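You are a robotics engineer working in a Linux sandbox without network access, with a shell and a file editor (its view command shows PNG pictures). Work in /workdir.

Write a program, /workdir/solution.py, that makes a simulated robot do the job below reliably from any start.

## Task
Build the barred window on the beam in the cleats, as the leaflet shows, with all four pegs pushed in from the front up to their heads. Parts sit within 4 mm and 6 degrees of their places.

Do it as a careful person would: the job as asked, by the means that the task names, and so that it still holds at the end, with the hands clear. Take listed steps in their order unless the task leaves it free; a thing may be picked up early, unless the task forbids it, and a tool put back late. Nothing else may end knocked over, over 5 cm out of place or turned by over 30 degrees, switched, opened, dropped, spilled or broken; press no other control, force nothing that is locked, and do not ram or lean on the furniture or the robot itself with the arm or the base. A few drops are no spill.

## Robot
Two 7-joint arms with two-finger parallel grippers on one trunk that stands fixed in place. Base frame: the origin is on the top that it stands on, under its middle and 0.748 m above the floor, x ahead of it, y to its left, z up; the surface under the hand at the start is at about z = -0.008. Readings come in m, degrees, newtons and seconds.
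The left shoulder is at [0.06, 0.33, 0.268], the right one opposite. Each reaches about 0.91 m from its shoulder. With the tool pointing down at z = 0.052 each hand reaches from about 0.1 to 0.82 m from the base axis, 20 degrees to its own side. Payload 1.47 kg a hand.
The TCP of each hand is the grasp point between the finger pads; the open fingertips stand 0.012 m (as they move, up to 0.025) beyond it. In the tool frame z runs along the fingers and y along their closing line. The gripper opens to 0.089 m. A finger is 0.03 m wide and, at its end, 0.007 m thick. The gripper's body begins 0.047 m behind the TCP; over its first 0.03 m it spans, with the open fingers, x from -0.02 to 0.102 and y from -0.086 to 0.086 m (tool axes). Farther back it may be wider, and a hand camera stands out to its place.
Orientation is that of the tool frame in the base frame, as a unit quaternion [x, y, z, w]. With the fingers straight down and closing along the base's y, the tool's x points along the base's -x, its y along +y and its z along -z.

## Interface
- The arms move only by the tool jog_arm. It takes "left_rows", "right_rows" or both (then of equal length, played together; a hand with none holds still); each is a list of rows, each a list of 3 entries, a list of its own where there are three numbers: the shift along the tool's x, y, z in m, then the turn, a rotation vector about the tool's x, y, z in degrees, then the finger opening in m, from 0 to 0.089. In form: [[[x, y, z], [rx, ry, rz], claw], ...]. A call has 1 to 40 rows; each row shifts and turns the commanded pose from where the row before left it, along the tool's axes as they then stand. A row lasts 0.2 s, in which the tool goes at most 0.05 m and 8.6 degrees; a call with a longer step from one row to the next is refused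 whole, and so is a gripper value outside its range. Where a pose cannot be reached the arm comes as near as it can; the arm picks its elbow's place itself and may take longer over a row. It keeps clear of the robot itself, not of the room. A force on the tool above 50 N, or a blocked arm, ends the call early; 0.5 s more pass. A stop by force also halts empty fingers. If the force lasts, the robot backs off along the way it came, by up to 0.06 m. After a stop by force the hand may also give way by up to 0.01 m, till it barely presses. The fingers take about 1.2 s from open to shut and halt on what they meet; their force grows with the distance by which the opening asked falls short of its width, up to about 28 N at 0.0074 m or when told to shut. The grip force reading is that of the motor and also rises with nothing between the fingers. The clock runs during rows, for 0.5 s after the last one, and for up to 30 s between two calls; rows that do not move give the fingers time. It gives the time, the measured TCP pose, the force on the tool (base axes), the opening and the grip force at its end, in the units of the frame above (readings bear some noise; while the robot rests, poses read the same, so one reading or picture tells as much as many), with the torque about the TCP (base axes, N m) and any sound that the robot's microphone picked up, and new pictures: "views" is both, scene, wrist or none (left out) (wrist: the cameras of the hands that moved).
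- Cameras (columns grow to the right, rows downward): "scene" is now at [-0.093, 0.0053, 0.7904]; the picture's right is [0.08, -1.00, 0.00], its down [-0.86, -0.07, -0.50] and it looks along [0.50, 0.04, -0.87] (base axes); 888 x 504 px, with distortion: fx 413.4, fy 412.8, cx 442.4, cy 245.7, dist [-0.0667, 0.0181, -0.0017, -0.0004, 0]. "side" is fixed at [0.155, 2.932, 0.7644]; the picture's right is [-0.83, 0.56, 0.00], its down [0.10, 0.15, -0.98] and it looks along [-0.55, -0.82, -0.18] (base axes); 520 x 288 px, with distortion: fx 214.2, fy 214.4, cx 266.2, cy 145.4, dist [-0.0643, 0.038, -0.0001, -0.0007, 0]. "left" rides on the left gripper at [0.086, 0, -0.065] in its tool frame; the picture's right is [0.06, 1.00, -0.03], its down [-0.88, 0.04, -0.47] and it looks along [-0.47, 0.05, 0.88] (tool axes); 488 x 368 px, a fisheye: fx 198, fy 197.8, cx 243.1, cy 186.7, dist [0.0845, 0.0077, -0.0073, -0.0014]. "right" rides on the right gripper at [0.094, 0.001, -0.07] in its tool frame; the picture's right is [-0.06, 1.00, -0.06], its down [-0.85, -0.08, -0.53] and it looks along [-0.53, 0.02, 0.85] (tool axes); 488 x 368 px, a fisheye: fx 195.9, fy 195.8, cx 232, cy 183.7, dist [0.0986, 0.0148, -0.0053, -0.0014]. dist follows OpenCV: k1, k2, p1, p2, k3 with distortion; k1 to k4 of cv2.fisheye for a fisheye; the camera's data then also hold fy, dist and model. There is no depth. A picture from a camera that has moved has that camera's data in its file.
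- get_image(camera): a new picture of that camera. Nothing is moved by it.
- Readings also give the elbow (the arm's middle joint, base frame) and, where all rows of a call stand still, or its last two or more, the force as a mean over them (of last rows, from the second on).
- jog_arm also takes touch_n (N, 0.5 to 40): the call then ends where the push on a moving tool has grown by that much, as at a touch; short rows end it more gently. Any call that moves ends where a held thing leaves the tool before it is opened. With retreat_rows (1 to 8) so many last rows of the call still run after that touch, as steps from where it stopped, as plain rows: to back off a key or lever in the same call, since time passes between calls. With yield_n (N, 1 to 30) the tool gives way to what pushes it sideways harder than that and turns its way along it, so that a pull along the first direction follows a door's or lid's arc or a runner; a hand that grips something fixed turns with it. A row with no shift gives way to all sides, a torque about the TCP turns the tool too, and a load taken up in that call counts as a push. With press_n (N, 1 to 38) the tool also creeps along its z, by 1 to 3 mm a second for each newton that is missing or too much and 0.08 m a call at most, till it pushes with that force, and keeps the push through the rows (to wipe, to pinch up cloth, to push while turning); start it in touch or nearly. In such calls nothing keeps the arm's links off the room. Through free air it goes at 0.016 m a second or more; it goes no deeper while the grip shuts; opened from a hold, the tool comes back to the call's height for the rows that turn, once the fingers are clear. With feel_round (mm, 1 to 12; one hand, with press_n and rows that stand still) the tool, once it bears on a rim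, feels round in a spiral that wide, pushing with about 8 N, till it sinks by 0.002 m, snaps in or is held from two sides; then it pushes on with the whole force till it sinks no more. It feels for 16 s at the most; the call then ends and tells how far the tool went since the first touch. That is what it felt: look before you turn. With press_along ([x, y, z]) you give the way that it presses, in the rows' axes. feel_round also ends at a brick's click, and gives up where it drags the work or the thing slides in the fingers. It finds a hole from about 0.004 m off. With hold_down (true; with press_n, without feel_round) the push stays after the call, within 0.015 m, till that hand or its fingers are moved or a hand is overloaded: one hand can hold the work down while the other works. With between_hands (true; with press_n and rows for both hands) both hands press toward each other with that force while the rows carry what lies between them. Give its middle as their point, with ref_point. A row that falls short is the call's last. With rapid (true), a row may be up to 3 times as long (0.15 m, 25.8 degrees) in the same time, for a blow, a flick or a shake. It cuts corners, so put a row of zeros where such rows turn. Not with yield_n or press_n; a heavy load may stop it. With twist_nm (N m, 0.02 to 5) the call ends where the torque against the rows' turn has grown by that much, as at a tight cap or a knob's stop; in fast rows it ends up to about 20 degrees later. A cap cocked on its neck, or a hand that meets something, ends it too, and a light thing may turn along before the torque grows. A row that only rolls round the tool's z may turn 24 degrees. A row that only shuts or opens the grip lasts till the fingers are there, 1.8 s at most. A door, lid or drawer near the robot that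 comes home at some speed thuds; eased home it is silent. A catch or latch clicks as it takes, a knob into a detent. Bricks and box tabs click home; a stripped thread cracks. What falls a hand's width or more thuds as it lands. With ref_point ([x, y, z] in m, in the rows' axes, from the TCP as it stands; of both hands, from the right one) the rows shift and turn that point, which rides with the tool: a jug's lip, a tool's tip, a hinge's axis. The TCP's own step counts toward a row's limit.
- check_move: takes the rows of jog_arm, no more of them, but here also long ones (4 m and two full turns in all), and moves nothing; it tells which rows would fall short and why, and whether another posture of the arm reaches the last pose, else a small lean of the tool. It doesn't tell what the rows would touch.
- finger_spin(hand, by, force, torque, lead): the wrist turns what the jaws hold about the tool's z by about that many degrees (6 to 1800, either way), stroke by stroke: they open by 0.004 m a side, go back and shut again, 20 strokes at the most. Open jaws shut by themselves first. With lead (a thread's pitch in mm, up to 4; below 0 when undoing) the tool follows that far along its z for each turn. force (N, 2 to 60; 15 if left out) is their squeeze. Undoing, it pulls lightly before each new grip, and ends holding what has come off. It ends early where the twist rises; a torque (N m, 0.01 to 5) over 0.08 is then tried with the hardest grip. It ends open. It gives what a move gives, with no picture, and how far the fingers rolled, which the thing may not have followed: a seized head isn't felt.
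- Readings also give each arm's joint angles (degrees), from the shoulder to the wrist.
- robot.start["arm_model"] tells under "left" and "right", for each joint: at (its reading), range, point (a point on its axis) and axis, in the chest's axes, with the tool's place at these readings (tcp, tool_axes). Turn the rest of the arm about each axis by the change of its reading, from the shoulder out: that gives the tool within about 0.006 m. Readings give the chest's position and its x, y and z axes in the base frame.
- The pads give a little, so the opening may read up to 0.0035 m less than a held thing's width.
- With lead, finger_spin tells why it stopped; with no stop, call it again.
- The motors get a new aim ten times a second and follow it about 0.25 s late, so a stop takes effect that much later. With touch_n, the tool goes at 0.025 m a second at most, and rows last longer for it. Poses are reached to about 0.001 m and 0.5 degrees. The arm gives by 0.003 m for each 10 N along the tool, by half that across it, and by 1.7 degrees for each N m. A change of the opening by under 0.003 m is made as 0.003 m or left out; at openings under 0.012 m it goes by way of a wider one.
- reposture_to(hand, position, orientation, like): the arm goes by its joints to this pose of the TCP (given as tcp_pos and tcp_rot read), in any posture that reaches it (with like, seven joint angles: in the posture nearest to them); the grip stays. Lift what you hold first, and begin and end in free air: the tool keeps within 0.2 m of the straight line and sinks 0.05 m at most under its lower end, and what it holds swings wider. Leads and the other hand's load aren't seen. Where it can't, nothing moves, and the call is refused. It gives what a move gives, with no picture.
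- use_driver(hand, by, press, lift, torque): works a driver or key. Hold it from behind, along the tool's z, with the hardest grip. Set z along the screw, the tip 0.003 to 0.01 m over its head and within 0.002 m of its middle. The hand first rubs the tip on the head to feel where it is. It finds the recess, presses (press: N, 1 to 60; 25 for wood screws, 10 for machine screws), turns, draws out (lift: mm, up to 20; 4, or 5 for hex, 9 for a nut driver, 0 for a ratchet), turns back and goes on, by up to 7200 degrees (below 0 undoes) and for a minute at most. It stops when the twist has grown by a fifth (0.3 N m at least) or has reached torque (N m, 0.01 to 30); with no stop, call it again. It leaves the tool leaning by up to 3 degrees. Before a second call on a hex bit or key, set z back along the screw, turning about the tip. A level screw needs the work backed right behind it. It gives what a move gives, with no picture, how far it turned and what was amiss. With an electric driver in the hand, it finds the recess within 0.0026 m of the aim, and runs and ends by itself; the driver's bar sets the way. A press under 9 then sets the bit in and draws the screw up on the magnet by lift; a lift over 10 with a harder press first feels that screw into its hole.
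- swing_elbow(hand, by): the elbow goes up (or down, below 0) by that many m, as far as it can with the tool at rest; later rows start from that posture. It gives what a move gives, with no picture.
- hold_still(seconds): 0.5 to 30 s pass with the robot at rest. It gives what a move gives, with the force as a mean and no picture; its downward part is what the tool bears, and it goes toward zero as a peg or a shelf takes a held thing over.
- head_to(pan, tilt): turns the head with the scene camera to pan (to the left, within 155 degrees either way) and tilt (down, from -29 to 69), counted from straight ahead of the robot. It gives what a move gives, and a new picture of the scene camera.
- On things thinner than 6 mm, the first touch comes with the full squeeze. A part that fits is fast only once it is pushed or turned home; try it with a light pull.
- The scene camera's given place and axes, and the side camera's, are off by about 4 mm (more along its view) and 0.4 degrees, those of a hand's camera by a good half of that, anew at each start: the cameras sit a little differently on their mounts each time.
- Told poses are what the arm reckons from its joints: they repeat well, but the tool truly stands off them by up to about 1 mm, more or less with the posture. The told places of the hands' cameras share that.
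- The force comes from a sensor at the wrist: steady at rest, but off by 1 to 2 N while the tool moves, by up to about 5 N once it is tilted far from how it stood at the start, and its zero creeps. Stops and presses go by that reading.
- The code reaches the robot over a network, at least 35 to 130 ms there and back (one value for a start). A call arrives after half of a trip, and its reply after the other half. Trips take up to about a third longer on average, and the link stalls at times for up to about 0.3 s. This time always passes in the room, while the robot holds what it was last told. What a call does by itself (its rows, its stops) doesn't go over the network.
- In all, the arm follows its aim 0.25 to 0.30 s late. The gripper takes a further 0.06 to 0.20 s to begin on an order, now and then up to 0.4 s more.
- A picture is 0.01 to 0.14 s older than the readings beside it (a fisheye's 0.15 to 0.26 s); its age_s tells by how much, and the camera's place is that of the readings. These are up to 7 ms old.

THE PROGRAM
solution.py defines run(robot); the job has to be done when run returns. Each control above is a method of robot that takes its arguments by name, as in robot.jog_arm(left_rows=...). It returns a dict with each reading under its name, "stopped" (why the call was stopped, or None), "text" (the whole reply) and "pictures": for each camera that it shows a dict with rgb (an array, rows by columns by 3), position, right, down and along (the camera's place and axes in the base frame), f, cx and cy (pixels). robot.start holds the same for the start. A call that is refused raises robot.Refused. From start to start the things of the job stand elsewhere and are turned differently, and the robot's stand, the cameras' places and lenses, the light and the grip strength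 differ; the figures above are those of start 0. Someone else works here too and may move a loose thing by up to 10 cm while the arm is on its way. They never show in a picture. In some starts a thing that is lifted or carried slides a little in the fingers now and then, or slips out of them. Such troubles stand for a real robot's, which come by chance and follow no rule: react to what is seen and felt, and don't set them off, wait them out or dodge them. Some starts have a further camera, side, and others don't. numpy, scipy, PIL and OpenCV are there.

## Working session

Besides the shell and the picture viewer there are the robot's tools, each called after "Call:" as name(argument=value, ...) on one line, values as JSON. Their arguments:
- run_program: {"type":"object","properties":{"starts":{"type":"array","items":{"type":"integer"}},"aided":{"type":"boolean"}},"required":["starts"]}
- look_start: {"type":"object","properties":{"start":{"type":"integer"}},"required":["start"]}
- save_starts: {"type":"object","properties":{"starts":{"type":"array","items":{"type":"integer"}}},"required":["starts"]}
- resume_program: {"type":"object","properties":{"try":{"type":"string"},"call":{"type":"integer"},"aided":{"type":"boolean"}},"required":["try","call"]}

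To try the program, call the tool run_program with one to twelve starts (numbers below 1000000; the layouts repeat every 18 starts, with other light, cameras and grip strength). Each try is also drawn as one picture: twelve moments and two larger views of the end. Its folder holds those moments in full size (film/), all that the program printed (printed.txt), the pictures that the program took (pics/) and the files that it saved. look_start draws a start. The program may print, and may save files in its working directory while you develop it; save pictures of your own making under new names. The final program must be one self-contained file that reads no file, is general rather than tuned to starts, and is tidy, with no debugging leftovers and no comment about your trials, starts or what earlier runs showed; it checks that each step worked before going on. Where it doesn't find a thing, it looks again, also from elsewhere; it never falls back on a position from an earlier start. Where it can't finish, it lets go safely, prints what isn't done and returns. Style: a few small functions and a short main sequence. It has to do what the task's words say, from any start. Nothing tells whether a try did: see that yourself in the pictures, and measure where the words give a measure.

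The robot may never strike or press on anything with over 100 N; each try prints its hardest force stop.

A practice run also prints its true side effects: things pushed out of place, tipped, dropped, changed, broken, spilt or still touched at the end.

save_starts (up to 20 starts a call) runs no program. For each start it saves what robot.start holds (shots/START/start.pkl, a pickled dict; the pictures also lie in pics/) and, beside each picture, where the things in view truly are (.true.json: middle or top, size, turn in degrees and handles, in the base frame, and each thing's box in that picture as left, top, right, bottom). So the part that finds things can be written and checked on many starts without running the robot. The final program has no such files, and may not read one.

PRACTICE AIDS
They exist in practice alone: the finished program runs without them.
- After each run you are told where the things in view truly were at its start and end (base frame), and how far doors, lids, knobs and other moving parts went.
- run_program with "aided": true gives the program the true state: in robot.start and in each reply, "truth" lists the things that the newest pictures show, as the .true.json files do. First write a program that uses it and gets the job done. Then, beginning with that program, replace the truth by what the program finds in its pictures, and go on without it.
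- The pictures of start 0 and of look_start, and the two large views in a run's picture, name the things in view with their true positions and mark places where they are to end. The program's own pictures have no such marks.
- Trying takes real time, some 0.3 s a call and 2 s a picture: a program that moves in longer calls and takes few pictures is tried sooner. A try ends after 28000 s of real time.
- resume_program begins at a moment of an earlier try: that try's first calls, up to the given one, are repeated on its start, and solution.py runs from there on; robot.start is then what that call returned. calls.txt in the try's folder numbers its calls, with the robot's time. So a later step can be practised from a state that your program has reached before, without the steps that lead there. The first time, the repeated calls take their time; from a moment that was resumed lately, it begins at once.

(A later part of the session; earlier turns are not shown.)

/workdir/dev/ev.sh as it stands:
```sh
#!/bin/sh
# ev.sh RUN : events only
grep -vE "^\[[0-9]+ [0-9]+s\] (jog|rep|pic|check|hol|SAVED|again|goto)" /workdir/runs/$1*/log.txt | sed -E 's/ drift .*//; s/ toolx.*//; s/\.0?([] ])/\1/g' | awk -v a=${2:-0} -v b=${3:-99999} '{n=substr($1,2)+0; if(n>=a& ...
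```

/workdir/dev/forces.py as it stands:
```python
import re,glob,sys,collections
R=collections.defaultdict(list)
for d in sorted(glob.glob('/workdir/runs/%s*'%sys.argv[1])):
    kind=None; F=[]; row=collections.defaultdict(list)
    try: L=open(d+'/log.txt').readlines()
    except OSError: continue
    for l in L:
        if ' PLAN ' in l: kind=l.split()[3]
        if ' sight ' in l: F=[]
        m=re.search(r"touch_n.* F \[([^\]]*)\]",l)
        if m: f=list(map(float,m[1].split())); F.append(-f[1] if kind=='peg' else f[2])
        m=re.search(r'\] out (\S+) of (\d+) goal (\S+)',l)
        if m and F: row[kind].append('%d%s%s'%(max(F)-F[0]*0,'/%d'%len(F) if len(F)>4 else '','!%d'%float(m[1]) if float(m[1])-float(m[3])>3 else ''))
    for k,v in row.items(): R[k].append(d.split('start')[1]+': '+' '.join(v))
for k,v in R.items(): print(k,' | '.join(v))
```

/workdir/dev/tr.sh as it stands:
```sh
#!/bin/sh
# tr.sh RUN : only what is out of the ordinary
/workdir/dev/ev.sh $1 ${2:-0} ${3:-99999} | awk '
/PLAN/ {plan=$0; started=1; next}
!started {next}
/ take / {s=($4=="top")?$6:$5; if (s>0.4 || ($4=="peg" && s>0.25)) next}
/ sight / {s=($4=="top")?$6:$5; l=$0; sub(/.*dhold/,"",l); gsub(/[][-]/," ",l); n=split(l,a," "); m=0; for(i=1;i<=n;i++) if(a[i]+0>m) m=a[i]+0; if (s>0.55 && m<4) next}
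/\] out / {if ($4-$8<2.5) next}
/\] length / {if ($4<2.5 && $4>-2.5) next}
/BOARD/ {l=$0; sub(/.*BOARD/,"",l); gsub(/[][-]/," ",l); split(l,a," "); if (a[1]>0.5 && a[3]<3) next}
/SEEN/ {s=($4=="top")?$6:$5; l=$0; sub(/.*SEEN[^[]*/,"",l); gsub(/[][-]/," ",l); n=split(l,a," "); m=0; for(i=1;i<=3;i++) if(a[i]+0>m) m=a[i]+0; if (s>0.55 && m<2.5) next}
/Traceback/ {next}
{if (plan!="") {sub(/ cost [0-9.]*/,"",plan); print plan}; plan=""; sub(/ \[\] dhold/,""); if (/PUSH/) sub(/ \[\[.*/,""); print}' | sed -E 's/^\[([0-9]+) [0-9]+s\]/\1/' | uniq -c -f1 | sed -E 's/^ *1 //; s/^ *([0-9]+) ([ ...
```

Call:
run_program(starts=[118,120,122,123,124,125,127,129,130,133,134,135])

```text
start 118: the program ran to its end; ended at 1911 s after 1223 calls; force stops 0; side effects: none; picture: runs/042_start118/film.png
truly, at the start (base frame, m): teak window post middle [0.334, -0.297, 0.106], turned -27.0 degrees; teak window post middle [0.367, -0.528, 0.016], turned -100.0 degrees; grey window bar middle [0.322, 0.337, 0.101], turned 115.0 degrees; grey window bar middle [0.385, 0.326, 0.101], turned -8.0 degrees; grey window bar middle [0.448, 0.315, 0.101], turned -143.0 degrees; grey window bar middle [0.309, 0.269, 0.101], turned 147.0 degrees; grey window bar middle [0.373, 0.258, 0.101], turned -24.0 degrees; grey window bar middle [0.436, 0.247, 0.101], turned -162.0 degrees; black bar collar middle [0.133, -0.18, 0.015], turned -158.0 degrees; black bar collar middle [0.233, -0.208, 0.024], turned -115.0 degrees; black tie strap middle [0.503, 0.071, 0.019], turned 88.0 degrees; black tie strap middle [0.454, -0.231, 0.019], turned -116.0 degrees; teak top beam middle [0.407, -0.063, 0.022], turned 81.0 degrees; bamboo peg middle [0.256, 0.042, 0.01], turned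 -53.0 degrees; bamboo peg middle [0.249, -0.01, 0.01], turned -88.0 degrees; bamboo peg middle [0.24, -0.064, 0.01], turned -147.0 degrees
truly, at the end (base frame, m): teak window post middle [0.349, 0.111, 0.116], turned 80.0 degrees; teak window post middle [0.292, -0.21, 0.116], turned -100.0 degrees; grey window bar middle [0.331, 0.014, 0.115], turned 120.0 degrees; grey window bar middle [0.324, -0.028, 0.115], turned -66.0 degrees; grey window bar middle [0.339, 0.056, 0.115], turned 155.0 degrees; grey window bar middle [0.309, -0.112, 0.115], turned 149.0 degrees; grey window bar middle [0.302, -0.154, 0.115], turned -68.0 degrees; grey window bar middle [0.316, -0.07, 0.115], turned -163.0 degrees; black bar collar middle [0.339, 0.056, 0.063], turned -108.0 degrees; black bar collar middle [0.303, -0.153, 0.063], turned -100.0 degrees; black tie strap middle [0.321, -0.048, 0.088], turned 80.0 degrees; black bar collar middle [0.339, 0.056, 0.113], turned 81.0 degrees; black bar collar middle [0.303, -0.153, 0.113], turned 147.0 degrees; black tie strap middle [0.321, -0.05, 0.137], turned -100.0 degrees; teak top beam middle [0.32, -0.049, 0.21], turned 80.0 degrees; bamboo peg middle [0.283, -0.208, 0.026], turned -100.0 degrees
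built 19 calls 1221 robot 1911s real 2911s cpu 315s

start 120: the program ran to its end; ended at 1774 s after 1255 calls; force stops 0; side effects: none; picture: runs/042_start120/film.png
truly, at the start (base frame, m): teak window post middle [0.423, -0.196, 0.102], turned -6.0 degrees; teak window post middle [0.561, -0.289, 0.017], turned 109.0 degrees; grey window bar middle [0.185, 0.395, 0.097], turned 31.0 degrees; grey window bar middle [0.247, 0.409, 0.097], turned 9.0 degrees; grey window bar middle [0.309, 0.422, 0.097], turned -34.0 degrees; grey window bar middle [0.199, 0.329, 0.097], turned 77.0 degrees; grey window bar middle [0.261, 0.342, 0.097], turned 57.0 degrees; grey window bar middle [0.323, 0.355, 0.097], turned -174.0 degrees; black bar collar middle [0.294, -0.26, 0.021], turned -47.0 degrees; black bar collar middle [0.26, -0.103, 0.021], turned 91.0 degrees; black tie strap middle [0.451, 0.22, 0.016], turned 108.0 degrees; black bar collar middle [0.16, -0.373, 0.012], turned 17.0 degrees; black bar collar middle [0.406, -0.361, 0.021], turned 139.0 degrees; black tie strap middle [0.515, -0.066, 0.016], turned -75.0 degrees; teak top beam middle [0.424, 0.051, 0.019], turned 100.0 degrees; bamboo peg middle [0.222, 0.118, 0.007], turned -83.0 degrees
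truly, at the end (base frame, m): teak window post middle [0.294, 0.2, 0.112], turned 102.0 degrees; teak window post middle [0.361, -0.115, 0.112], turned 102.0 degrees; grey window bar middle [0.314, 0.104, 0.111], turned 46.0 degrees; grey window bar middle [0.323, 0.063, 0.111], turned -51.0 degrees; grey window bar middle [0.305, 0.145, 0.111], turned -136.0 degrees; grey window bar middle [0.34, -0.019, 0.111], turned 117.0 degrees; grey window bar middle [0.35, -0.06, 0.111], turned -23.0 degrees; grey window bar middle [0.332, 0.022, 0.111], turned -176.0 degrees; black bar collar middle [0.35, -0.06, 0.06], turned -96.0 degrees; black bar collar middle [0.306, 0.145, 0.06], turned -174.0 degrees; black tie strap middle [0.328, 0.043, 0.133], turned 102.0 degrees; black bar collar middle [0.35, -0.06, 0.109], turned 92.0 degrees; black bar collar middle [0.306, 0.145, 0.109], turned 145.0 degrees; black tie strap middle [0.328, 0.042, 0.084], turned -78.0 degrees; teak top beam middle [0.328, 0.042, 0.204], turned 102.0 degrees; bamboo peg middle [0.285, 0.198, 0.023], turned -78.0 degrees
built 19 calls 1255 robot 1774s real 2637s cpu 213s

start 122: the program ran to its end; ended at 2231 s after 1567 calls; force stops 0; side effects: none; picture: runs/042_start122/film.png
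truly, at the start (base frame, m): teak window post middle [0.329, -0.147, 0.051], turned 82.0 degrees; teak window post middle [0.425, -0.252, 0.049], turned 125.0 degrees; grey window bar middle [0.185, 0.448, 0.093], turned 128.0 degrees; grey window bar middle [0.245, 0.456, 0.093], turned -55.0 degrees; grey window bar middle [0.304, 0.463, 0.093], turned -1.0 degrees; grey window bar middle [0.193, 0.383, 0.093], turned 40.0 degrees; grey window bar middle [0.253, 0.391, 0.093], turned -75.0 degrees; grey window bar middle [0.313, 0.399, 0.093], turned -89.0 degrees; black bar collar middle [0.27, -0.159, 0.02], turned -172.0 degrees; black bar collar middle [0.176, -0.081, 0.012], turned 103.0 degrees; black tie strap middle [0.422, 0.268, 0.016], turned -85.0 degrees; black bar collar middle [0.238, -0.349, 0.012], turned -109.0 degrees; black bar collar middle [0.343, -0.292, 0.02], turned 79.0 degrees; black tie strap middle [0.462, -0.027, 0.016], turned 84.0 degrees; teak top beam middle [0.383, 0.103, 0.018], turned 96.0 degrees; bamboo peg middle [0.209, 0.179, 0.007], turned -113.0 degrees
truly, at the end (base frame, m): teak window post middle [0.313, -0.05, 0.107], turned -83.0 degrees; teak window post middle [0.275, 0.254, 0.107], turned -83.0 degrees; grey window bar middle [0.281, 0.201, 0.106], turned 14.0 degrees; grey window bar middle [0.291, 0.121, 0.106], turned -151.0 degrees; grey window bar middle [0.286, 0.161, 0.106], turned -14.0 degrees; grey window bar middle [0.296, 0.082, 0.106], turned 82.0 degrees; grey window bar middle [0.307, 0.002, 0.106], turned -125.0 degrees; grey window bar middle [0.301, 0.042, 0.106], turned -95.0 degrees; black bar collar middle [0.308, 0.002, 0.057], turned -176.0 degrees; black bar collar middle [0.282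, 0.201, 0.057], turned 168.0 degrees; black tie strap middle [0.295, 0.102, 0.127], turned -83.0 degrees; black bar collar middle [0.308, 0.002, 0.104], turned -128.0 degrees; black bar collar middle [0.282, 0.201, 0.104], turned 73.0 degrees; black tie strap middle [0.295, 0.101, 0.081], turned 97.0 degrees; teak top beam middle [0.294, 0.102, 0.195], turned 97.0 degrees; bamboo peg middle [0.305, -0.051, 0.022], turned -83.0 degrees
built 19 calls 1567 robot 2231s real 3472s cpu 358s

start 123: the program ran to its end; ended at 1634 s after 1088 calls; force stops 0; side effects: none; picture: runs/042_start123/film.png
truly, at the start (base frame, m): teak window post middle [0.407, -0.192, 0.099], turned 80.0 degrees; teak window post middle [0.294, -0.484, 0.009], turned -109.0 degrees; grey window bar middle [0.346, 0.414, 0.095], turned 10.0 degrees; grey window bar middle [0.406, 0.404, 0.095], turned 56.0 degrees; grey window bar middle [0.467, 0.394, 0.095], turned 158.0 degrees; grey window bar middle [0.335, 0.349, 0.095], turned 148.0 degrees; grey window bar middle [0.395, 0.339, 0.095], turned -8.0 degrees; grey window bar middle [0.456, 0.328, 0.095], turned -105.0 degrees; black bar collar middle [0.233, -0.181, 0.021], turned -80.0 degrees; black bar collar middle [0.142, -0.105, 0.013], turned 15.0 degrees; black tie strap middle [0.519, 0.162, 0.016], turned 86.0 degrees; black bar collar middle [0.187, -0.368, 0.013], turned -171.0 degrees; black bar collar middle [0.249, -0.396, 0.001], turned 169.0 degrees; black tie strap middle [0.477, -0.13, 0.016], turned 79.0 degrees; teak top beam middle [0.427, 0.038, 0.019], turned 85.0 degrees; bamboo peg middle [0.289, 0.144, 0.008], turned -119.0 degrees
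truly, at the end (base frame, m): teak window post middle [0.372, 0.199, 0.109], turned 80.0 degrees; teak window post middle [0.319, -0.108, 0.109], turned -100.0 degrees; grey window bar middle [0.356, 0.105, 0.108], turned -3.0 degrees; grey window bar middle [0.349, 0.065, 0.108], turned -21.0 degrees; grey window bar middle [0.363, 0.146, 0.108], turned 114.0 degrees; grey window bar middle [0.342, 0.026, 0.108], turned 151.0 degrees; grey window bar middle [0.328, -0.054, 0.108], turned -54.0 degrees; grey window bar middle [0.335, -0.015, 0.108], turned -106.0 degrees; black bar collar middle [0.328, -0.054, 0.059], turned -31.0 degrees; black bar collar middle [0.363, 0.145, 0.059], turned 45.0 degrees; black tie strap middle [0.345, 0.046, 0.13], turned 80.0 degrees; black bar collar middle [0.363, 0.146, 0.106], turned -147.0 degrees; black bar collar middle [0.329, -0.055, 0.106], turned 54.0 degrees; black tie strap middle [0.346, 0.046, 0.082], turned 80.0 degrees; teak top beam middle [0.346, 0.045, 0.199], turned 80.0 degrees; bamboo peg middle [0.364, 0.201, 0.023], turned -100.0 degrees
Not done (a step kept failing): peg, peg, peg, peg
built 15 calls 1068 robot 1634s real 2213s cpu 229s

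start 124: the program ran to its end; ended at 2412 s after 1583 calls; force stops 0; side effects: none; picture: runs/042_start124/film.png
truly, at the start (base frame, m): teak window post middle [0.446, -0.672, 0.109], turned 124.0 degrees; teak window post middle [0.565, -0.624, 0.109], turned 65.0 degrees; grey window bar middle [0.189, 0.033, 0.104], turned 175.0 degrees; grey window bar middle [0.251, 0.047, 0.104], turned -36.0 degrees; grey window bar middle [0.312, 0.061, 0.104], turned 0.0 degrees; grey window bar middle [0.204, -0.034, 0.104], turned -9.0 degrees; grey window bar middle [0.266, -0.02, 0.104], turned -117.0 degrees; grey window bar middle [0.328, -0.006, 0.104], turned 93.0 degrees; black bar collar middle [0.309, -0.586, 0.028], turned 85.0 degrees; black bar collar middle [0.094, -0.443, 0.019], turned -104.0 degrees; black tie strap middle [0.455, -0.137, 0.023], turned -77.0 degrees; black bar collar middle [0.36, -0.711, 0.028], turned 169.0 degrees; black bar collar middle [0.236, -0.766, 0.019], turned 174.0 degrees; black tie strap middle [0.526, -0.436, 0.023], turned -96.0 degrees; teak top beam middle [0.427, -0.297, 0.026], turned 100.0 degrees; bamboo peg middle [0.241, -0.248, 0.014], turned -138.0 degrees
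truly, at the end (base frame, m): teak window post middle [0.302, -0.162, 0.118], turned -77.0 degrees; teak window post middle [0.372, -0.476, 0.118], turned 103.0 degrees; grey window bar middle [0.332, -0.298, 0.117], turned 158.0 degrees; grey window bar middle [0.314, -0.217, 0.117], turned 178.0 degrees; grey window bar middle [0.323, -0.257, 0.117], turned -72.0 degrees; grey window bar middle [0.341, -0.339, 0.117], turned -4.0 degrees; grey window bar middle [0.361, -0.421, 0.117], turned -156.0 degrees; grey window bar middle [0.351, -0.38, 0.117], turned 89.0 degrees; black bar collar middle [0.315, -0.217, 0.067], turned 154.0 degrees; black bar collar middle [0.361, -0.421, 0.116], turned -45.0 degrees; black tie strap middle [0.338, -0.319, 0.091], turned -77.0 degrees; black bar collar middle [0.361, -0.421, 0.067], turned -119.0 degrees; black bar collar middle [0.314, -0.216, 0.116], turned -175.0 degrees; black tie strap middle [0.338, -0.319, 0.14], turned -77.0 degrees; teak top beam middle [0.337, -0.319, 0.211], turned 103.0 degrees; bamboo peg middle [0.293, -0.164, 0.029], turned -77.0 degrees
built 19 calls 1579 robot 2412s real 3989s cpu 528s

start 125: the program ran to its end; ended at 1643 s after 1127 calls; force stops 0; side effects: win tie0 is still touched; picture: runs/042_start125/film.png
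truly, at the start (base frame, m): teak window post middle [0.412, -0.175, 0.024], turned 81.0 degrees; teak window post middle [0.273, -0.295, 0.022], turned -19.0 degrees; grey window bar middle [0.29, 0.606, 0.1], turned -106.0 degrees; grey window bar middle [0.351, 0.601, 0.1], turned 83.0 degrees; grey window bar middle [0.411, 0.597, 0.1], turned -96.0 degrees; grey window bar middle [0.285, 0.541, 0.1], turned -84.0 degrees; grey window bar middle [0.346, 0.536, 0.1], turned 50.0 degrees; grey window bar middle [0.406, 0.531, 0.1], turned 66.0 degrees; black bar collar middle [0.121, 0.069, 0.019], turned 102.0 degrees; black bar collar middle [0.058, 0.227, 0.019], turned -43.0 degrees; black tie strap middle [0.492, 0.375, 0.023], turned -74.0 degrees; black bar collar middle [0.148, -0.13, 0.019], turned -34.0 degrees; black bar collar middle [0.266, -0.129, 0.028], turned -78.0 degrees; black tie strap middle [0.465, 0.09, 0.023], turned 82.0 degrees; teak top beam middle [0.4, 0.24, 0.026], turned 90.0 degrees; bamboo peg middle [0.26, 0.329, 0.015], turned -126.0 degrees
truly, at the end (base frame, m): teak window post middle [0.335, 0.396, 0.114], turned 86.0 degrees; teak window post middle [0.311, 0.088, 0.114], turned 86.0 degrees; grey window bar middle [0.33, 0.343, 0.114], turned 163.0 degrees; grey window bar middle [0.324, 0.262, 0.114], turned 10.0 degrees; grey window bar middle [0.324, 0.299, 0.114], turned -109.0 degrees; grey window bar middle [0.321, 0.222, 0.114], turned -83.0 degrees; grey window bar middle [0.315, 0.142, 0.114], turned 7.0 degrees; grey window bar middle [0.318, 0.183, 0.114], turned 67.0 degrees; black bar collar middle [0.33, 0.342, 0.065], turned 42.0 degrees; black bar collar middle [0.058, 0.227, 0.019], turned -43.0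 degrees; black tie strap middle [0.324, 0.246, 0.206], turned -94.0 degrees; black tie strap middle [0.157, 0.061, 0.001], turned 83.0 degrees; teak top beam middle [0.45, -0.237, 0.017], turned 6.0 degrees; bamboo peg middle [0.26, 0.329, 0.015], turned -126.0 degrees; bamboo peg middle [0.257, 0.284, 0.015], turned -71.0 degrees; bamboo peg middle [0.246, 0.233, 0.015], turned -113.0 degrees
globals().get("LIMIT", 700): raise RuntimeError("no progress")
                                                                             ^^^^^^^^^^^^^^^^^^^^^^^^^^^^^^^^^
RuntimeError: no progress

built 10 calls 1127 robot 1643s real 2330s cpu 215s

start 127: the program ran to its end; ended at 2291 s after 1414 calls; force stops 0; side effects: none; picture: runs/042_start127/film.png
truly, at the start (base frame, m): teak window post middle [0.471, -0.131, 0.022], turned -158.0 degrees; teak window post middle [0.347, -0.284, 0.013], turned -72.0 degrees; grey window bar middle [0.209, 0.535, 0.1], turned 138.0 degrees; grey window bar middle [0.271, 0.536, 0.1], turned 149.0 degrees; grey window bar middle [0.334, 0.537, 0.1], turned -171.0 degrees; grey window bar middle [0.21, 0.468, 0.1], turned 156.0 degrees; grey window bar middle [0.272, 0.469, 0.1], turned -47.0 degrees; grey window bar middle [0.335, 0.47, 0.1], turned 96.0 degrees; black bar collar middle [0.198, -0.049, 0.025], turned 160.0 degrees; black bar collar middle [0.082, -0.033, 0.017], turned 142.0 degrees; black tie strap middle [0.435, 0.317, 0.021], turned 87.0 degrees; black bar collar middle [0.179, -0.242, 0.025], turned 72.0 degrees; black bar collar middle [0.265, -0.187, 0.025], turned 132.0 degrees; black tie strap middle [0.441, 0.024, 0.021], turned -90.0 degrees; teak top beam middle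 [0.375, 0.17, 0.023], turned 86.0 degrees; bamboo peg middle [0.202, 0.255, 0.012], turned -102.0 degrees
truly, at the end (base frame, m): teak window post middle [0.275, 0.325, 0.115], turned 91.0 degrees; teak window post middle [0.279, 0.007, 0.115], turned 91.0 degrees; grey window bar middle [0.275, 0.269, 0.114], turned 125.0 degrees; grey window bar middle [0.277, 0.187, 0.114], turned 60.0 degrees; grey window bar middle [0.276, 0.228, 0.114], turned 168.0 degrees; grey window bar middle [0.278, 0.104, 0.114], turned 158.0 degrees; grey window bar middle [0.279, 0.063, 0.114], turned -95.0 degrees; grey window bar middle [0.277, 0.145, 0.114], turned 106.0 degrees; black bar collar middle [0.275, 0.269, 0.064], turned 98.0 degrees; black bar collar middle [0.279, 0.062, 0.112], turned -65.0 degrees; black tie strap middle [0.277, 0.167, 0.136], turned 91.0 degrees; black bar collar middle [0.275, 0.269, 0.112], turned 83.0 degrees; black bar collar middle [0.278, 0.063, 0.064], turned 110.0 degrees; black tie strap middle [0.277, 0.166, 0.088], turned -89.0 degrees; teak top beam middle [0.248, 0.886, 0.015], turned 176.0 degrees; bamboo peg middle [0.202, 0.255, 0.012], turned -102.0 degrees
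globals().get("LIMIT", 700): raise RuntimeError("no progress")
                                                                             ^^^^^^^^^^^^^^^^^^^^^^^^^^^^^^^^^
RuntimeError: no progress

built 14 calls 1412 robot 2291s real 2797s cpu 433s

start 129: the program ran to its end; ended at 2307 s after 1628 calls; force stops 0; side effects: none; picture: runs/042_start129/film.png
truly, at the start (base frame, m): teak window post middle [0.499, -0.454, 0.017], turned 106.0 degrees; teak window post middle [0.487, -0.278, 0.059], turned -80.0 degrees; grey window bar middle [0.189, 0.416, 0.104], turned -82.0 degrees; grey window bar middle [0.25, 0.429, 0.104], turned 103.0 degrees; grey window bar middle [0.311, 0.441, 0.104], turned 136.0 degrees; grey window bar middle [0.202, 0.351, 0.104], turned -72.0 degrees; grey window bar middle [0.263, 0.363, 0.104], turned -174.0 degrees; grey window bar middle [0.324, 0.375, 0.104], turned 15.0 degrees; black bar collar middle [0.292, -0.083, 0.03], turned 152.0 degrees; black bar collar middle [0.198, -0.088, 0.021], turned -15.0 degrees; black tie strap middle [0.451, 0.247, 0.025], turned -80.0 degrees; black bar collar middle [0.297, -0.282, 0.03], turned 165.0 degrees; black bar collar middle [0.319, -0.341, 0.03], turned -179.0 degrees; black tie strap middle [0.505, -0.048, 0.025], turned -79.0 degrees; teak top beam middle [0.411, 0.089, 0.028], turned 100.0 degrees; bamboo peg middle [0.22, 0.135, 0.015], turned -172.0 degrees
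truly, at the end (base frame, m): teak window post middle [0.356, -0.088, 0.119], turned 101.0 degrees; teak window post middle [0.293, 0.222, 0.119], turned -79.0 degrees; grey window bar middle [0.304, 0.168, 0.118], turned -172.0 degrees; grey window bar middle [0.32, 0.087, 0.118], turned 26.0 degrees; grey window bar middle [0.312, 0.127, 0.118], turned 119.0 degrees; grey window bar middle [0.336, 0.006, 0.118], turned 56.0 degrees; grey window bar middle [0.345, -0.034, 0.118], turned 147.0 degrees; grey window bar middle [0.328, 0.047, 0.118], turned 16.0 degrees; black bar collar middle [0.304, 0.168, 0.116], turned -51.0 degrees; black bar collar middle [0.304, 0.168, 0.068], turned 54.0 degrees; black tie strap middle [0.325, 0.067, 0.14], turned -79.0 degrees; black bar collar middle [0.345, -0.034, 0.068], turned 178.0 degrees; black bar collar middle [0.345, -0.034, 0.116], turned 154.0 degrees; black tie strap middle [0.325, 0.067, 0.092], turned -79.0 degrees; teak top beam middle [0.325, 0.067, 0.21], turned 101.0 degrees; bamboo peg middle [0.347, -0.09, 0.206], turned -78.0 degrees
built 19 calls 1627 robot 2307s real 3416s cpu 377s

start 130: the program ran to its end; ended at 3237 s after 1959 calls; force stops 0; side effects: none; picture: runs/042_start130/film.png
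truly, at the start (base frame, m): teak window post middle [0.369, -0.144, 0.1], turned 141.0 degrees; teak window post middle [0.403, -0.265, 0.019], turned 101.0 degrees; grey window bar middle [0.304, 0.475, 0.096], turned -36.0 degrees; grey window bar middle [0.364, 0.467, 0.096], turned 44.0 degrees; grey window bar middle [0.424, 0.458, 0.096], turned 57.0 degrees; grey window bar middle [0.294, 0.41, 0.096], turned 47.0 degrees; grey window bar middle [0.355, 0.402, 0.096], turned 176.0 degrees; grey window bar middle [0.415, 0.393, 0.096], turned 103.0 degrees; black bar collar middle [0.236, -0.091, 0.023], turned 63.0 degrees; black bar collar middle [0.2, 0.004, 0.023], turned -71.0 degrees; black tie strap middle [0.487, 0.236, 0.018], turned -94.0 degrees; black bar collar middle [0.169, -0.229, 0.023], turned -145.0 degrees; black bar collar middle [0.047, -0.208, 0.014], turned 71.0 degrees; black tie strap middle [0.446, -0.054, 0.018], turned 88.0 degrees; teak top beam middle [0.4, 0.109, 0.021], turned 80.0 degrees; bamboo peg middle [0.255, 0.212, 0.01], turned -87.0 degrees
truly, at the end (base frame, m): teak window post middle [0.336, 0.262, 0.11], turned -98.0 degrees; teak window post middle [0.292, -0.044, 0.11], turned 82.0 degrees; grey window bar middle [0.322, 0.169, 0.109], turned -52.0 degrees; grey window bar middle [0.316, 0.129, 0.109], turned -50.0 degrees; grey window bar middle [0.328, 0.209, 0.109], turned -23.0 degrees; grey window bar middle [0.31, 0.09, 0.109], turned 40.0 degrees; grey window bar middle [0.299, 0.01, 0.109], turned 129.0 degrees; grey window bar middle [0.305, 0.05, 0.109], turned 100.0 degrees; black bar collar middle [0.299, 0.009, 0.107], turned -18.0 degrees; black bar collar middle [0.328, 0.208, 0.06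], turned -41.0 degrees; black tie strap middle [0.313, 0.11, 0.13], turned -98.0 degrees; black bar collar middle [0.299, 0.009, 0.06], turned -143.0 degrees; black bar collar middle [0.328, 0.209, 0.107], turned 20.0 degrees; black tie strap middle [0.314, 0.109, 0.084], turned 82.0 degrees; teak top beam middle [0.314, 0.109, 0.199], turned 82.0 degrees; bamboo peg middle [0.327, 0.264, 0.025], turned -99.0 degrees
globals().get("LIMIT", 700): raise RuntimeError("no progress")
                                                                             ^^^^^^^^^^^^^^^^^^^^^^^^^^^^^^^^^
RuntimeError: no progress

built 18 calls 1956 robot 3237s real 4188s cpu 698s

start 133: the program ran to its end; ended at 2296 s after 1492 calls; force stops 0; side effects: none; picture: runs/042_start133/film.png
truly, at the start (base frame, m): teak window post middle [0.391, -0.614, 0.022], turned 84.0 degrees; teak window post middle [0.131, -0.591, 0.02], turned 52.0 degrees; grey window bar middle [0.277, 0.222, 0.104], turned -73.0 degrees; grey window bar middle [0.339, 0.215, 0.104], turned -30.0 degrees; grey window bar middle [0.402, 0.209, 0.104], turned 23.0 degrees; grey window bar middle [0.27, 0.154, 0.104], turned 104.0 degrees; grey window bar middle [0.332, 0.148, 0.104], turned 176.0 degrees; grey window bar middle [0.395, 0.141, 0.104], turned -151.0 degrees; black bar collar middle [0.216, -0.357, 0.028], turned -83.0 degrees; black bar collar middle [0.227, -0.32, 0.028], turned -89.0 degrees; black tie strap middle [0.472, -0.023, 0.023], turned -85.0 degrees; black bar collar middle [0.173, -0.543, 0.028], turned -35.0 degrees; black bar collar middle [0.222, -0.548, 0.028], turned 19.0 degrees; black tie strap middle [0.441, -0.323, 0.023], turned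 -95.0 degrees; teak top beam middle [0.396, -0.17, 0.026], turned 87.0 degrees; bamboo peg middle [0.238, -0.071, 0.015], turned -160.0 degrees
truly, at the end (base frame, m): teak window post middle [0.286, -0.316, 0.118], turned 84.0 degrees; teak window post middle [0.319, 0.002, 0.118], turned 84.0 degrees; grey window bar middle [0.309, -0.094, 0.117], turned -79.0 degrees; grey window bar middle [0.304, -0.136, 0.117], turned 62.0 degrees; grey window bar middle [0.313, -0.053, 0.117], turned 9.0 degrees; grey window bar middle [0.296, -0.219, 0.117], turned 100.0 degrees; grey window bar middle [0.292, -0.26, 0.117], turned -141.0 degrees; grey window bar middle [0.3, -0.177, 0.117], turned -158.0 degrees; black bar collar middle [0.314, -0.053, 0.115], turned -6.0 degrees; black bar collar middle [0.293, -0.261, 0.115], turned -43.0 degrees; black tie strap middle [0.303, -0.156, 0.091], turned -96.0 degrees; black bar collar middle [0.292, -0.26, 0.067], turned 15.0 degrees; black bar collar middle [0.314, -0.053, 0.067], turned -114.0 degrees; black tie strap middle [0.303, -0.157, 0.14], turned -96.0 degrees; teak top beam middle [0.303, -0.157, 0.21], turned 84.0 degrees; bamboo peg middle [0.277, -0.314, 0.031], turned -96.0 degrees
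built 19 calls 1490 robot 2296s real 3529s cpu 450s

start 134: the program ran to its end; ended at 2114 s after 1447 calls; force stops 0; side effects: none; picture: runs/042_start134/film.png
truly, at the start (base frame, m): teak window post middle [0.373, -0.156, 0.062], turned 99.0 degrees; teak window post middle [0.354, -0.213, 0.111], turned 18.0 degrees; grey window bar middle [0.279, 0.592, 0.107], turned 37.0 degrees; grey window bar middle [0.343, 0.591, 0.107], turned -171.0 degrees; grey window bar middle [0.407, 0.589, 0.107], turned 10.0 degrees; grey window bar middle [0.277, 0.524, 0.107], turned 69.0 degrees; grey window bar middle [0.341, 0.522, 0.107], turned -157.0 degrees; grey window bar middle [0.405, 0.52, 0.107], turned 67.0 degrees; black bar collar middle [0.065, 0.099, 0.021], turned 64.0 degrees; black bar collar middle [0.227, -0.001, 0.03], turned 89.0 degrees; black tie strap middle [0.503, 0.357, 0.025], turned -82.0 degrees; black bar collar middle [0.244, -0.127, 0.03], turned -129.0 degrees; black bar collar middle [0.21, -0.197, 0.03], turned -80.0 degrees; black tie strap middle [0.495, 0.056, 0.025], turned 95.0 degrees; teak top beam middle [0.431, 0.216, 0.028], turned 88.0 degrees; bamboo peg middle [0.254, 0.308, 0.016], turned -72.0 degrees
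truly, at the end (base frame, m): teak window post middle [0.339, 0.374, 0.121], turned -91.0 degrees; teak window post middle [0.331, 0.049, 0.121], turned 89.0 degrees; grey window bar middle [0.337, 0.275, 0.12], turned 20.0 degrees; grey window bar middle [0.335, 0.233, 0.12], turned 102.0 degrees; grey window bar middle [0.338, 0.317, 0.12], turned 30.0 degrees; grey window bar middle [0.334, 0.19, 0.12], turned 74.0 degrees; grey window bar middle [0.333, 0.106, 0.12], turned 164.0 degrees; grey window bar middle [0.334, 0.148, 0.12], turned 72.0 degrees; black bar collar middle [0.338, 0.318, 0.118], turned -56.0 degrees; black bar collar middle [0.338, 0.317, 0.069], turned -175.0 degrees; black tie strap middle [0.336, 0.212, 0.143], turned -91.0 degrees; black bar collar middle [0.333, 0.106, 0.069], turned -97.0 degrees; black bar collar middle [0.333, 0.106, 0.118], turned 37.0 degrees; black tie strap middle [0.335, 0.212, 0.094], turned 88.0 degrees; teak top beam middle [0.335, 0.212, 0.215], turned 89.0 degrees; bamboo peg middle [0.322, 0.049, 0.211], turned -91.0 degrees
truly, parts that move: brown kit box inner wall turns from 90 (shut) to 0 (open) degrees: -0 at the start, -0 to -0 on the way, -0 at the end
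built 19 calls 1445 robot 2114s real 3058s cpu 303s

start 135: the program ran to its end; ended at 1990 s after 1324 calls; force stops 0; side effects: none; picture: runs/042_start135/film.png
truly, at the start (base frame, m): teak window post middle [0.555, -0.537, 0.112], turned -37.0 degrees; teak window post middle [0.565, -0.628, 0.112], turned -97.0 degrees; grey window bar middle [0.196, 0.119, 0.107], turned 175.0 degrees; grey window bar middle [0.259, 0.134, 0.107], turned 56.0 degrees; grey window bar middle [0.322, 0.149, 0.107], turned 144.0 degrees; grey window bar middle [0.212, 0.051, 0.107], turned -96.0 degrees; grey window bar middle [0.275, 0.066, 0.107], turned -93.0 degrees; grey window bar middle [0.338, 0.081, 0.107], turned -24.0 degrees; black bar collar middle [0.303, -0.434, 0.029], turned 107.0 degrees; black bar collar middle [0.326, -0.378, 0.029], turned 1.0 degrees; black tie strap middle [0.47, -0.048, 0.024], turned -58.0 degrees; black bar collar middle [0.386, -0.636, 0.029], turned 8.0 degrees; black bar collar middle [0.325, -0.632, 0.029], turned 42.0 degrees; black tie strap middle [0.545, -0.348, 0.024], turned -72.0 degrees; teak top beam middle [0.441, -0.221, 0.027], turned 106.0 degrees; bamboo peg middle [0.246, -0.18, 0.015], turned -36.0 degrees
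truly, at the end (base frame, m): teak window post middle [0.315, -0.077, 0.122], turned 103.0 degrees; teak window post middle [0.387, -0.398, 0.122], turned -77.0 degrees; grey window bar middle [0.336, -0.175, 0.121], turned -157.0 degrees; grey window bar middle [0.346, -0.216, 0.121], turned 118.0 degrees; grey window bar middle [0.327, -0.133, 0.121], turned 159.0 degrees; grey window bar middle [0.356, -0.258, 0.121], turned -95.0 degrees; grey window bar middle [0.375, -0.342, 0.121], turned -141.0 degrees; grey window bar middle [0.365, -0.3, 0.121], turned -28.0 degrees; black bar collar middle [0.327, -0.133, 0.069], turned 133.0 degrees; black bar collar middle [0.376, -0.342, 0.119], turned 47.0 degrees; black tie strap middle [0.352, -0.237, 0.094], turned -77.0 degrees; black bar collar middle [0.328, -0.133, 0.119], turned 65.0 degrees; black bar collar middle [0.375, -0.341, 0.069], turned 143.0 degrees; black tie strap middle [0.352, -0.238, 0.144], turned -77.0 degrees; teak top beam middle [0.351, -0.237, 0.216], turned 103.0 degrees; bamboo peg middle [0.306, -0.079, 0.212], turned -77.0 degrees
built 19 calls 1321 robot 1990s real 3096s cpu 346s
```

```bash
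cd /workdir; grep "leant" runs/042_*/log.txt | sed -E 's/(.{45}).*(\[.(the|The).*)/\1 \2/' | cut -c1-260; grep -c ASTRAY runs/042_*/log.txt | tr '\n' ' '; python dev/forces.py 042; for s in 123 127; do echo == $s; grep SAVED runs/042_start$s/log.txt | tail -1; n=$(grep SAVED runs/042_start$s/log.txt | tail -1 | sed -E 's/\[([0-9]+).*/\1/'); dev/tr.sh 042_start$s $n | grep -v locate | head -24; done
```

```text
runs/042_start134/log.txt:[1217 1838s] jog le ['the left forearm leant on something, up to 41 N', 'hardest press of base, trunk or arm so far: 35 N']
runs/042_start135/log.txt:[994 1578s] jog lef ['the left forearm leant on something, up to 21 N']
runs/042_start135/log.txt:[995 1580s] jog lef ['the left forearm leant on something, up to 48 N', 'hardest press of base, trunk or arm so far: 48 N']
runs/042_start135/log.txt:[999 1583s] jog lef ['the left forearm leant on something, up to 46 N', 'hardest press of base, trunk or arm so far: 48 N']
runs/042_start118/log.txt:1 runs/042_start120/log.txt:0 runs/042_start122/log.txt:0 runs/042_start123/log.txt:2 runs/042_start124/log.txt:2 runs/042_start125/log.txt:0 runs/042_start127/log.txt:1 runs/042_start129/log.txt:0 runs/042_start130/log.txt:1 runs/042_start133/log.txt:2 runs/042_start134/log.txt:2 runs/042_start135/log.txt:1 post 118: 11/6 12/5 | 120: 13/6 12/6 | 122: 3 13/6 | 123: 12/6 15/6 | 124: 12/17 3 | 125: 0 15/14 | 127: 0 12/6 | 129: 16/6 12/12 | 130: 13/6 14/13 | 133: 11/6 13/15 | 134: 12/15 12/6 | 135: 12/6 12/6
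bar 118: -1 -1 -1 -1 -1 0 | 120: 0 0 0 0 -1 -1 | 122: 0 5/19 -1 -1 0 -1 | 123: -1 0 -1 0 0 0 | 124: 0 0 0 0 0 0 | 125: 0 -1 -1 0 -1 0 | 127: 6/16 0 -1 -1 0 0 | 129: -1 -1 0 -1 -1 0 | 130: 0 -1 0 6/14 6/14 0 | 133: -1 -1 0 0 1 0 | 134: 0 0 -1 0 0 0 | 135: -1 0 -1 0 0 0
collar 118: 0 -1 0 0 | 120: 0 0 1 2 | 122: 0 0 2 2 | 123: 0 0 1 6/6 | 124: 0 3 0 1 | 125: 0 6/43 | 127: 1 0 0 -1 | 129: 0 0 0 0 | 130: 0 0 2 0 | 133: 6/50 0 0 5/48 | 134: 0 0 0 6/6 | 135: 0 0 0 6/42
strap 118: -2 -1 | 120: 0 -1 | 122: -1 -1 | 123: 0 -1 | 124: -1 0 | 125: 6/26!117 4/37!117 4/26!118 8/26!117 5/26!118 7/26!117 8/26!117 8/26!117 10/47!116 | 127: 0 0/47 | 129: 0 -2 | 130: -2 -1 | 133: 1 -2 | 134: -2 0 | 135: -2 -2
top 118: 5 | 120: 1 | 122: 9/14 | 123: 9/6 | 124: 10/12 | 129: 9/6 | 130: 10/6 | 133: 8/6 | 134: 1/6 | 135: 9/6
peg 118: 9/9 6/16 15/21 13/20 | 120: 15/27!22 4/13 6/14 15/19 | 122: 11/13 7/8 13/28 16/22 | 123: 11/21 | 124: 9/15 13/19 16/47!12 17/44 | 129: 9/18 15/35 10/19 11/22 | 130: 5/10 4/7 15/20 | 133: 6/12 9/12 7/15 12/21 | 134: 12/11 8/20 7/15 4/14 | 135: 8/9 11/8 10/16 11/20
== 123
[796 1304s] SAVED 15
796 PLAN peg right from [-.095 -.093 .007] to [-.156 -.031 .023] tilts 12 12
821 TROUBLE the peg can't be brought to its place as it is held
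868 PLAN peg right from [.063 -.174 -.001] to [-.156 -.031 .023] tilts 15 20
887 NOWAY left [-10 -33 -4 157 31 58 77] [.03 .014]
931 NOWAY left [-9 -4 -1 139 17 79 21] [.017 .02]
937 SEEN peg .65 [-.7 -17.8 .7] [.4 .6 -1.4]
937 PUSH left 1.4
948 TROUBLE ASTRAY
948 PUSH right 1.5
18x 993 TROUBLE the arm was stopped on its way
== 127
[1006 1591s] SAVED 14
1006 PLAN top beam left from [-.451 -.156 .01] to [0 -0 .202] tilts 0 0
1025 TROUBLE the arm was stopped on its way
1096 PUSH left 0
1102 TROUBLE no top beam can be gripped
1126 PUSH left 0
1132 TROUBLE no top beam can be gripped
1156 PUSH left 0
1165 TROUBLE no top beam can be gripped
1192 PUSH left 0
1198 TROUBLE no top beam can be gripped
1223 PUSH left 0
1229 TROUBLE no top beam can be gripped
1251 PUSH left 0
1257 TROUBLE no top beam can be gripped
1279 PUSH left 0
1286 TROUBLE no top beam can be gripped
1312 PUSH left 0
1321 TROUBLE no top beam can be gripped
1347 PUSH left 0
1353 TROUBLE no top beam can be gripped
1378 PUSH left 0
1385 TROUBLE no top beam can be gripped
1411 PUSH left 0
```

```bash
cd /workdir; awk '{n=substr($1,2)+0; if(n>=937&&n<=1001) print}' runs/042_start123/log.txt | sed -E 's/ e \[[^]]*\] \[[^]]*\]//; s/ M \[[^]]*\]//' | awk '{n=substr($1,2)+0; if (n<962||n>984||n%4==0) print}' | cut -c1-330
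```

```text
[937 1508s] pic right
[937 1508s] BOARD 0.7 [0.5 1.2] 0.27
[937 1508s] SEEN peg 0.65 [-0.7 -17.8 0.7] [0.4 0.6 -1.4]
[937 1508s] PUSH left 1.4 [[-0.64 -0. 0.77] [-0.54 0.71 -0.45]]
[937 1508s] goto right 0.0 0.0 102 174
[939 1513s] jog right 5 p [-116.2 -73.6 328.6] t44 F [-1. 0.9 -0.7] w 23.1 q [75 5 6 105 -48 68 -84]
[940 1516s] rep right 0 p [493.1 197.5 366.7] t0 F [0.8 0.2 -0.3] w 23.1 q [-17 -11 -3 106 0 85 -60]
[942 1517s] jog right 3 p [492.9 197.5 366.7] t0 F [0.5 0.5 -0.3] w 23.1 q [-17 -11 -3 106 0 85 -60]
[943 1519s] jog left 1 p [-317.7 -139.7 94.4] t66 F [-0.5 0.1 -0.1] w 0.0 q [-111 36 11 162 -128 -49 -11]
[945 1523s] jog left 6 p [-317.9 -138.9 328.2] t66 F [-0.5 0.2 -0.2] w 0.0 q [-45 -29 -33 155 -132 -79 52]
[945 1523s] rep REFUSED it found no way there; nothing moved
[947 1525s] jog left 9 p [-331.3 -18.1 293.4] t55 F [-0.5 0.3 -0.1] w 0.0 q [-27 -35 -18 154 -122 -42 11]
[948 1529s] jog left 9 p [-272.3 86.3 388.5] t71 F [-0.6 0.1 -0.2] w 0.0 q [-9 -43 0 150 -112 -6 -24]
[948 1529s] TROUBLE ASTRAY
[948 1529s] PUSH right 1.5 [[0.1 -0.97 -0.22] [0.41 0.24 -0.88]]
[948 1529s] goto left 0.0 0.0 185 312
[950 1530s] jog left 1 p [-271.8 87.3 388.8] t71 F [-0.5 0.5 -0.2] w 0.0 q [-9 -43 0 149 -112 -6 -24]
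[951 1535s] rep left 0 p [-647.4 -674.5 367.5] t0 F [-0.2 0.3 0.3] w 0.0 q [-116 14 -4 76 1 90 59]
[953 1536s] jog left 3 p [-647.3 -674.4 367.5] t0 F [-0.2 0.5 0.3] w 0.0 q [-116 14 -4 76 1 90 59]
[954 1538s] jog right 1 p [493. 197.4 366.8] t0 F [0.3 0.4 0.2] w 0.0 q [-17 -11 -3 106 0 85 -60]
[956 1539s] jog right 1 p [493. 197.4 366.8] t0 F [0.3 0.7 -0.] w 0.0 q [-17 -11 -3 106 0 85 -60]
[957 1542s] rep right 0 p [-65.1 -109.4 329.4] t28 F [0.2 0.2 0.6] w 0.0 q [76 25 1 68 -17 111 -100]
[959 1544s] jog right 9 p [-163.1 -87. 38.3] t28 F [-0.2 0.6 0.3] w 0.0 q [74 58 1 60 -17 86 -94]
[960 1546s] jog right 23 {'touch_n': 3} p [-162.8 -75.8 37.9] t28 F [-0. -0.3 0.4] w 0.0 q [73 58 0 59 -17 86 -95] stopped in row 8 (right hand): TOUCH
[961 1547s] jog right 1 {'touch_n': 40} p [-162.9 -75.7 37.9] t28 F [0.3 -3.4 0.8] w 0.0 q [73 58 1 59 -17 86 -95]
[964 1550s] jog right 1 {'touch_n': 40} p [-162.2 -73.9 37.7] t28 F [0.4 -10. 0.] w 0.0 q [72 58 1 59 -17 86 -96]
[968 1553s] jog right 1 {'touch_n': 40} p [-161.1 -67.7 37.6] t28 F [0.1 -10.2 -0.4] w 0.0 q [72 58 1 59 -17 85 -96]
[972 1557s] jog right 1 {'touch_n': 40} p [-161.2 -62.8 37.4] t28 F [-0.9 -10.9 0.5] w 0.0 q [72 58 1 59 -17 85 -97]
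[976 1560s] jog right 1 {'touch_n': 40} p [-162. -57.4 37.9] t28 F [0.6 -11.4 0.] w 0.0 q [71 59 1 58 -17 86 -97]
[980 1564s] jog right 1 {'touch_n': 40} p [-162.1 -57.1 37.8] t28 F [0.8 -14. 0.4] w 0.0 q [71 59 1 58 -17 86 -98]
[984 1569s] jog right 1 {'touch_n': 40} p [-162.1 -57.1 37.9] t28 F [3.8 -11.7 3.9] w 0.0 q [71 59 1 58 -18 86 -97]
[985 1570s] jog right 1 {'touch_n': 40} p [-161.5 -56.8 38.3] t28 F [0. -11.4 -1.] w 0.0 q [71 59 1 58 -18 86 -97]
[986 1570s] jog right 1 {'touch_n': 40} p [-161.4 -56.8 38.3] t28 F [-1.7 -12.6 1.] w 0.0 q [71 58 1 59 -18 85 -97]
[987 1572s] jog right 3 {'touch_n': 40} p [-161.5 -57.5 38.] t28 F [-0.4 -1.6 0.4] w 0.0 q [71 59 1 59 -18 85 -96]
[988 1573s] jog right 4 p [-163.5 -87.5 38.] t28 F [0.1 0.9 0.4] w 0.0 q [74 58 2 59 -18 86 -94]
[988 1573s] goto left 0.2 1.8 358 254
[990 1575s] jog left 1 p [-647.3 -674.4 367.5] t0 F [-0. 0.2 0.5] w 0.0 q [-116 14 -4 76 1 90 59]
[990 1575s] rep REFUSED it found no way there; nothing moved
[992 1578s] jog left 7 p [-693.5 -398. 354.6] t10 F [-0.1 0.5 0.3] w 0.0 q [-97 5 5 90 7 94 55]
[993 1579s] jog left 7 p [-693.2 -393.7 354.] t10 F [-0.6 1.5 0.5] w 0.0 q [-96 4 5 90 7 93 55] stopped in row 2 (left hand): the arm was blocked (arm near the other arm); the commanded pose is now the measured one
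[993 1579s] TROUBLE the arm was stopped on its way
[993 1579s] goto left 0.3 1.7 357 241
[995 1582s] jog left 1 p [-692.7 -395.9 354.] t10 F [-0.3 0.4 0.4] w 0.0 q [-96 4 4 90 7 93 55]
[995 1582s] rep REFUSED it found no way there; nothing moved
[997 1582s] jog left 7 p [-692.5 -396.1 354.] t10 F [-0.2 0.6 0.5] w 0.0 q [-96 4 4 90 7 93 55] stopped in row 1 (left hand): the arm was blocked (arm near the other arm); the commanded pose is now the measured one
[997 1582s] TROUBLE the arm was stopped on its way
[997 1582s] goto left 0.3 1.5 315 223
[999 1584s] jog left 1 p [-692.6 -396. 354.] t10 F [-0.3 0.5 0.5] w 0.0 q [-96 4 4 90 7 93 55]
[999 1584s] rep REFUSED it found no way there; nothing moved
[1001 1585s] jog left 8 p [-692.5 -396.1 353.9] t10 F [-0.1 0.5 0.6] w 0.0 q [-96 4 4 90 7 93 55] stopped in row 1 (left hand): the arm was blocked (arm near the other arm); the commanded pose is now the measured one
[1001 1585s] TROUBLE the arm was stopped on its way
[1001 1585s] goto left 0.2 1.8 325 203
```

```bash
cd /workdir && cat tmp/k1.py; cat dev/replay.py | head -60; grep -h -o "blocked ([^)]*)" runs/03[3-9]*/log.txt runs/04*/log.txt | sort | uniq -c; grep -c "blocked (" runs/03[3-9]*/log.txt runs/04*/log.txt | grep -v ":0"
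```

```text
exec(open('/workdir/dev/replay.py').read())
np.set_printoptions(precision=3,suppress=True,linewidth=200)
for run,call in [('036_start105',1426),('036_start107',1215),('036_start112',1316),('036_start116',1085),('036_start117',875),('028_start58',992),('026_start40',1041)]:
    site=site_at(run,call); W=inverse(site.beam.pose)
    l=[l for l in open('/workdir/runs/%s/log.txt'%run) if l.startswith('[%d '%call)][0]
    arm=site.arms[' right ' in l[:30]]; things=site.obstacles()
    b=arm.chain.links(arm.q[None])[1][0]
    G=np.array([[clearance(cubes(x[None])[None],t[None],0.2)[0] for t in things] for x in b])
    i,j=np.unravel_index(G.argmin(),G.shape)
    print(run,call,arm.name,np.degrees(arm.q).round(),'gap %.3f ball %d thing %d/%d'%(G.min(),i,j-len(MAST),len(things)-len(MAST)),'ball base',b[i,:3],'win',carry(W,b[i:i+1,:3])[0],'scale %.3f'%site.beam.scale)
    w=carry(W,b[:,:3]); print('    max x %.3f (ball %d)  min base x %.3f'%((w[:,0]+b[:,3]).max(),(w[:,0]+b[:,3]).argmax(),(b[:,0]-b[:,3]).min()), 'beam',site.beam.centre,'yaw %.0f'%np.degrees(np.arctan2(site.beam.pose[1,1],site.beam.pose[0,1])))
    print('    before',np.degrees(site_at(run,call-1).arms[arm.name=='right'].q).round())
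# site_at(run, call): rebuilds the Site of a run at a call (state file + joint readings from the log)
exec(open('/workdir/dev/lib.py').read())
import re
def site_at(run,call,state=None):
    d=glob.glob('/workdir/runs/%s*'%run)[0]; s=int(d.split('start')[1])
    fs=[f for f in sorted(glob.glob(d+'/state_*.pkl')) if int(f[-8:-4])<=call]
    st=pickle.load(open(state or fs[-1],'rb'))
    start=pickle.load(open('/workdir/shots/%d/start.pkl'%(s if os.path.exists('/workdir/shots/%d'%s) else s%18),'rb')); start['arm_model']=st['model']
    site=Site(types.SimpleNamespace(start=start)); mk=lambda l:[Part(k,np.array(p),s) for k,p,s in l]
    site.beam,site.loose,site.built,site.keep_out=mk(st['beam'])[0],mk(st['loose']),mk(st['built']),NO_BOXES; site.leaflet=np.array(st['leaflet'])
    for a,e,m in zip(site.arms,st['err'],st['mount']):
        a.camera_error,a.mount=np.array(e),np.array(m)
        for l in open(d+'/log.txt'):
            m=re.match(r'\[(\d+) \d+s\] (?:jog|rep) %s .* w ([\d.]+) q \[([^\]]*)\]'%a.name,l)
            if m and int(m[1])<=call: a.opening=float(m[2])/1000; a.q=np.radians(list(map(float,m[3].split())))
        a.pose=a.aim=a.chain.forward(a.q[None])[0][0]
    return site
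     19 blocked (arm near the other arm)
      5 blocked (forearm on something outside)
      2 blocked (upper arm on something outside)
runs/033_start67/log.txt:1
runs/036_start105/log.txt:2
runs/036_start112/log.txt:3
runs/036_start116/log.txt:1
runs/042_start123/log.txt:18
runs/042_start134/log.txt:1
```

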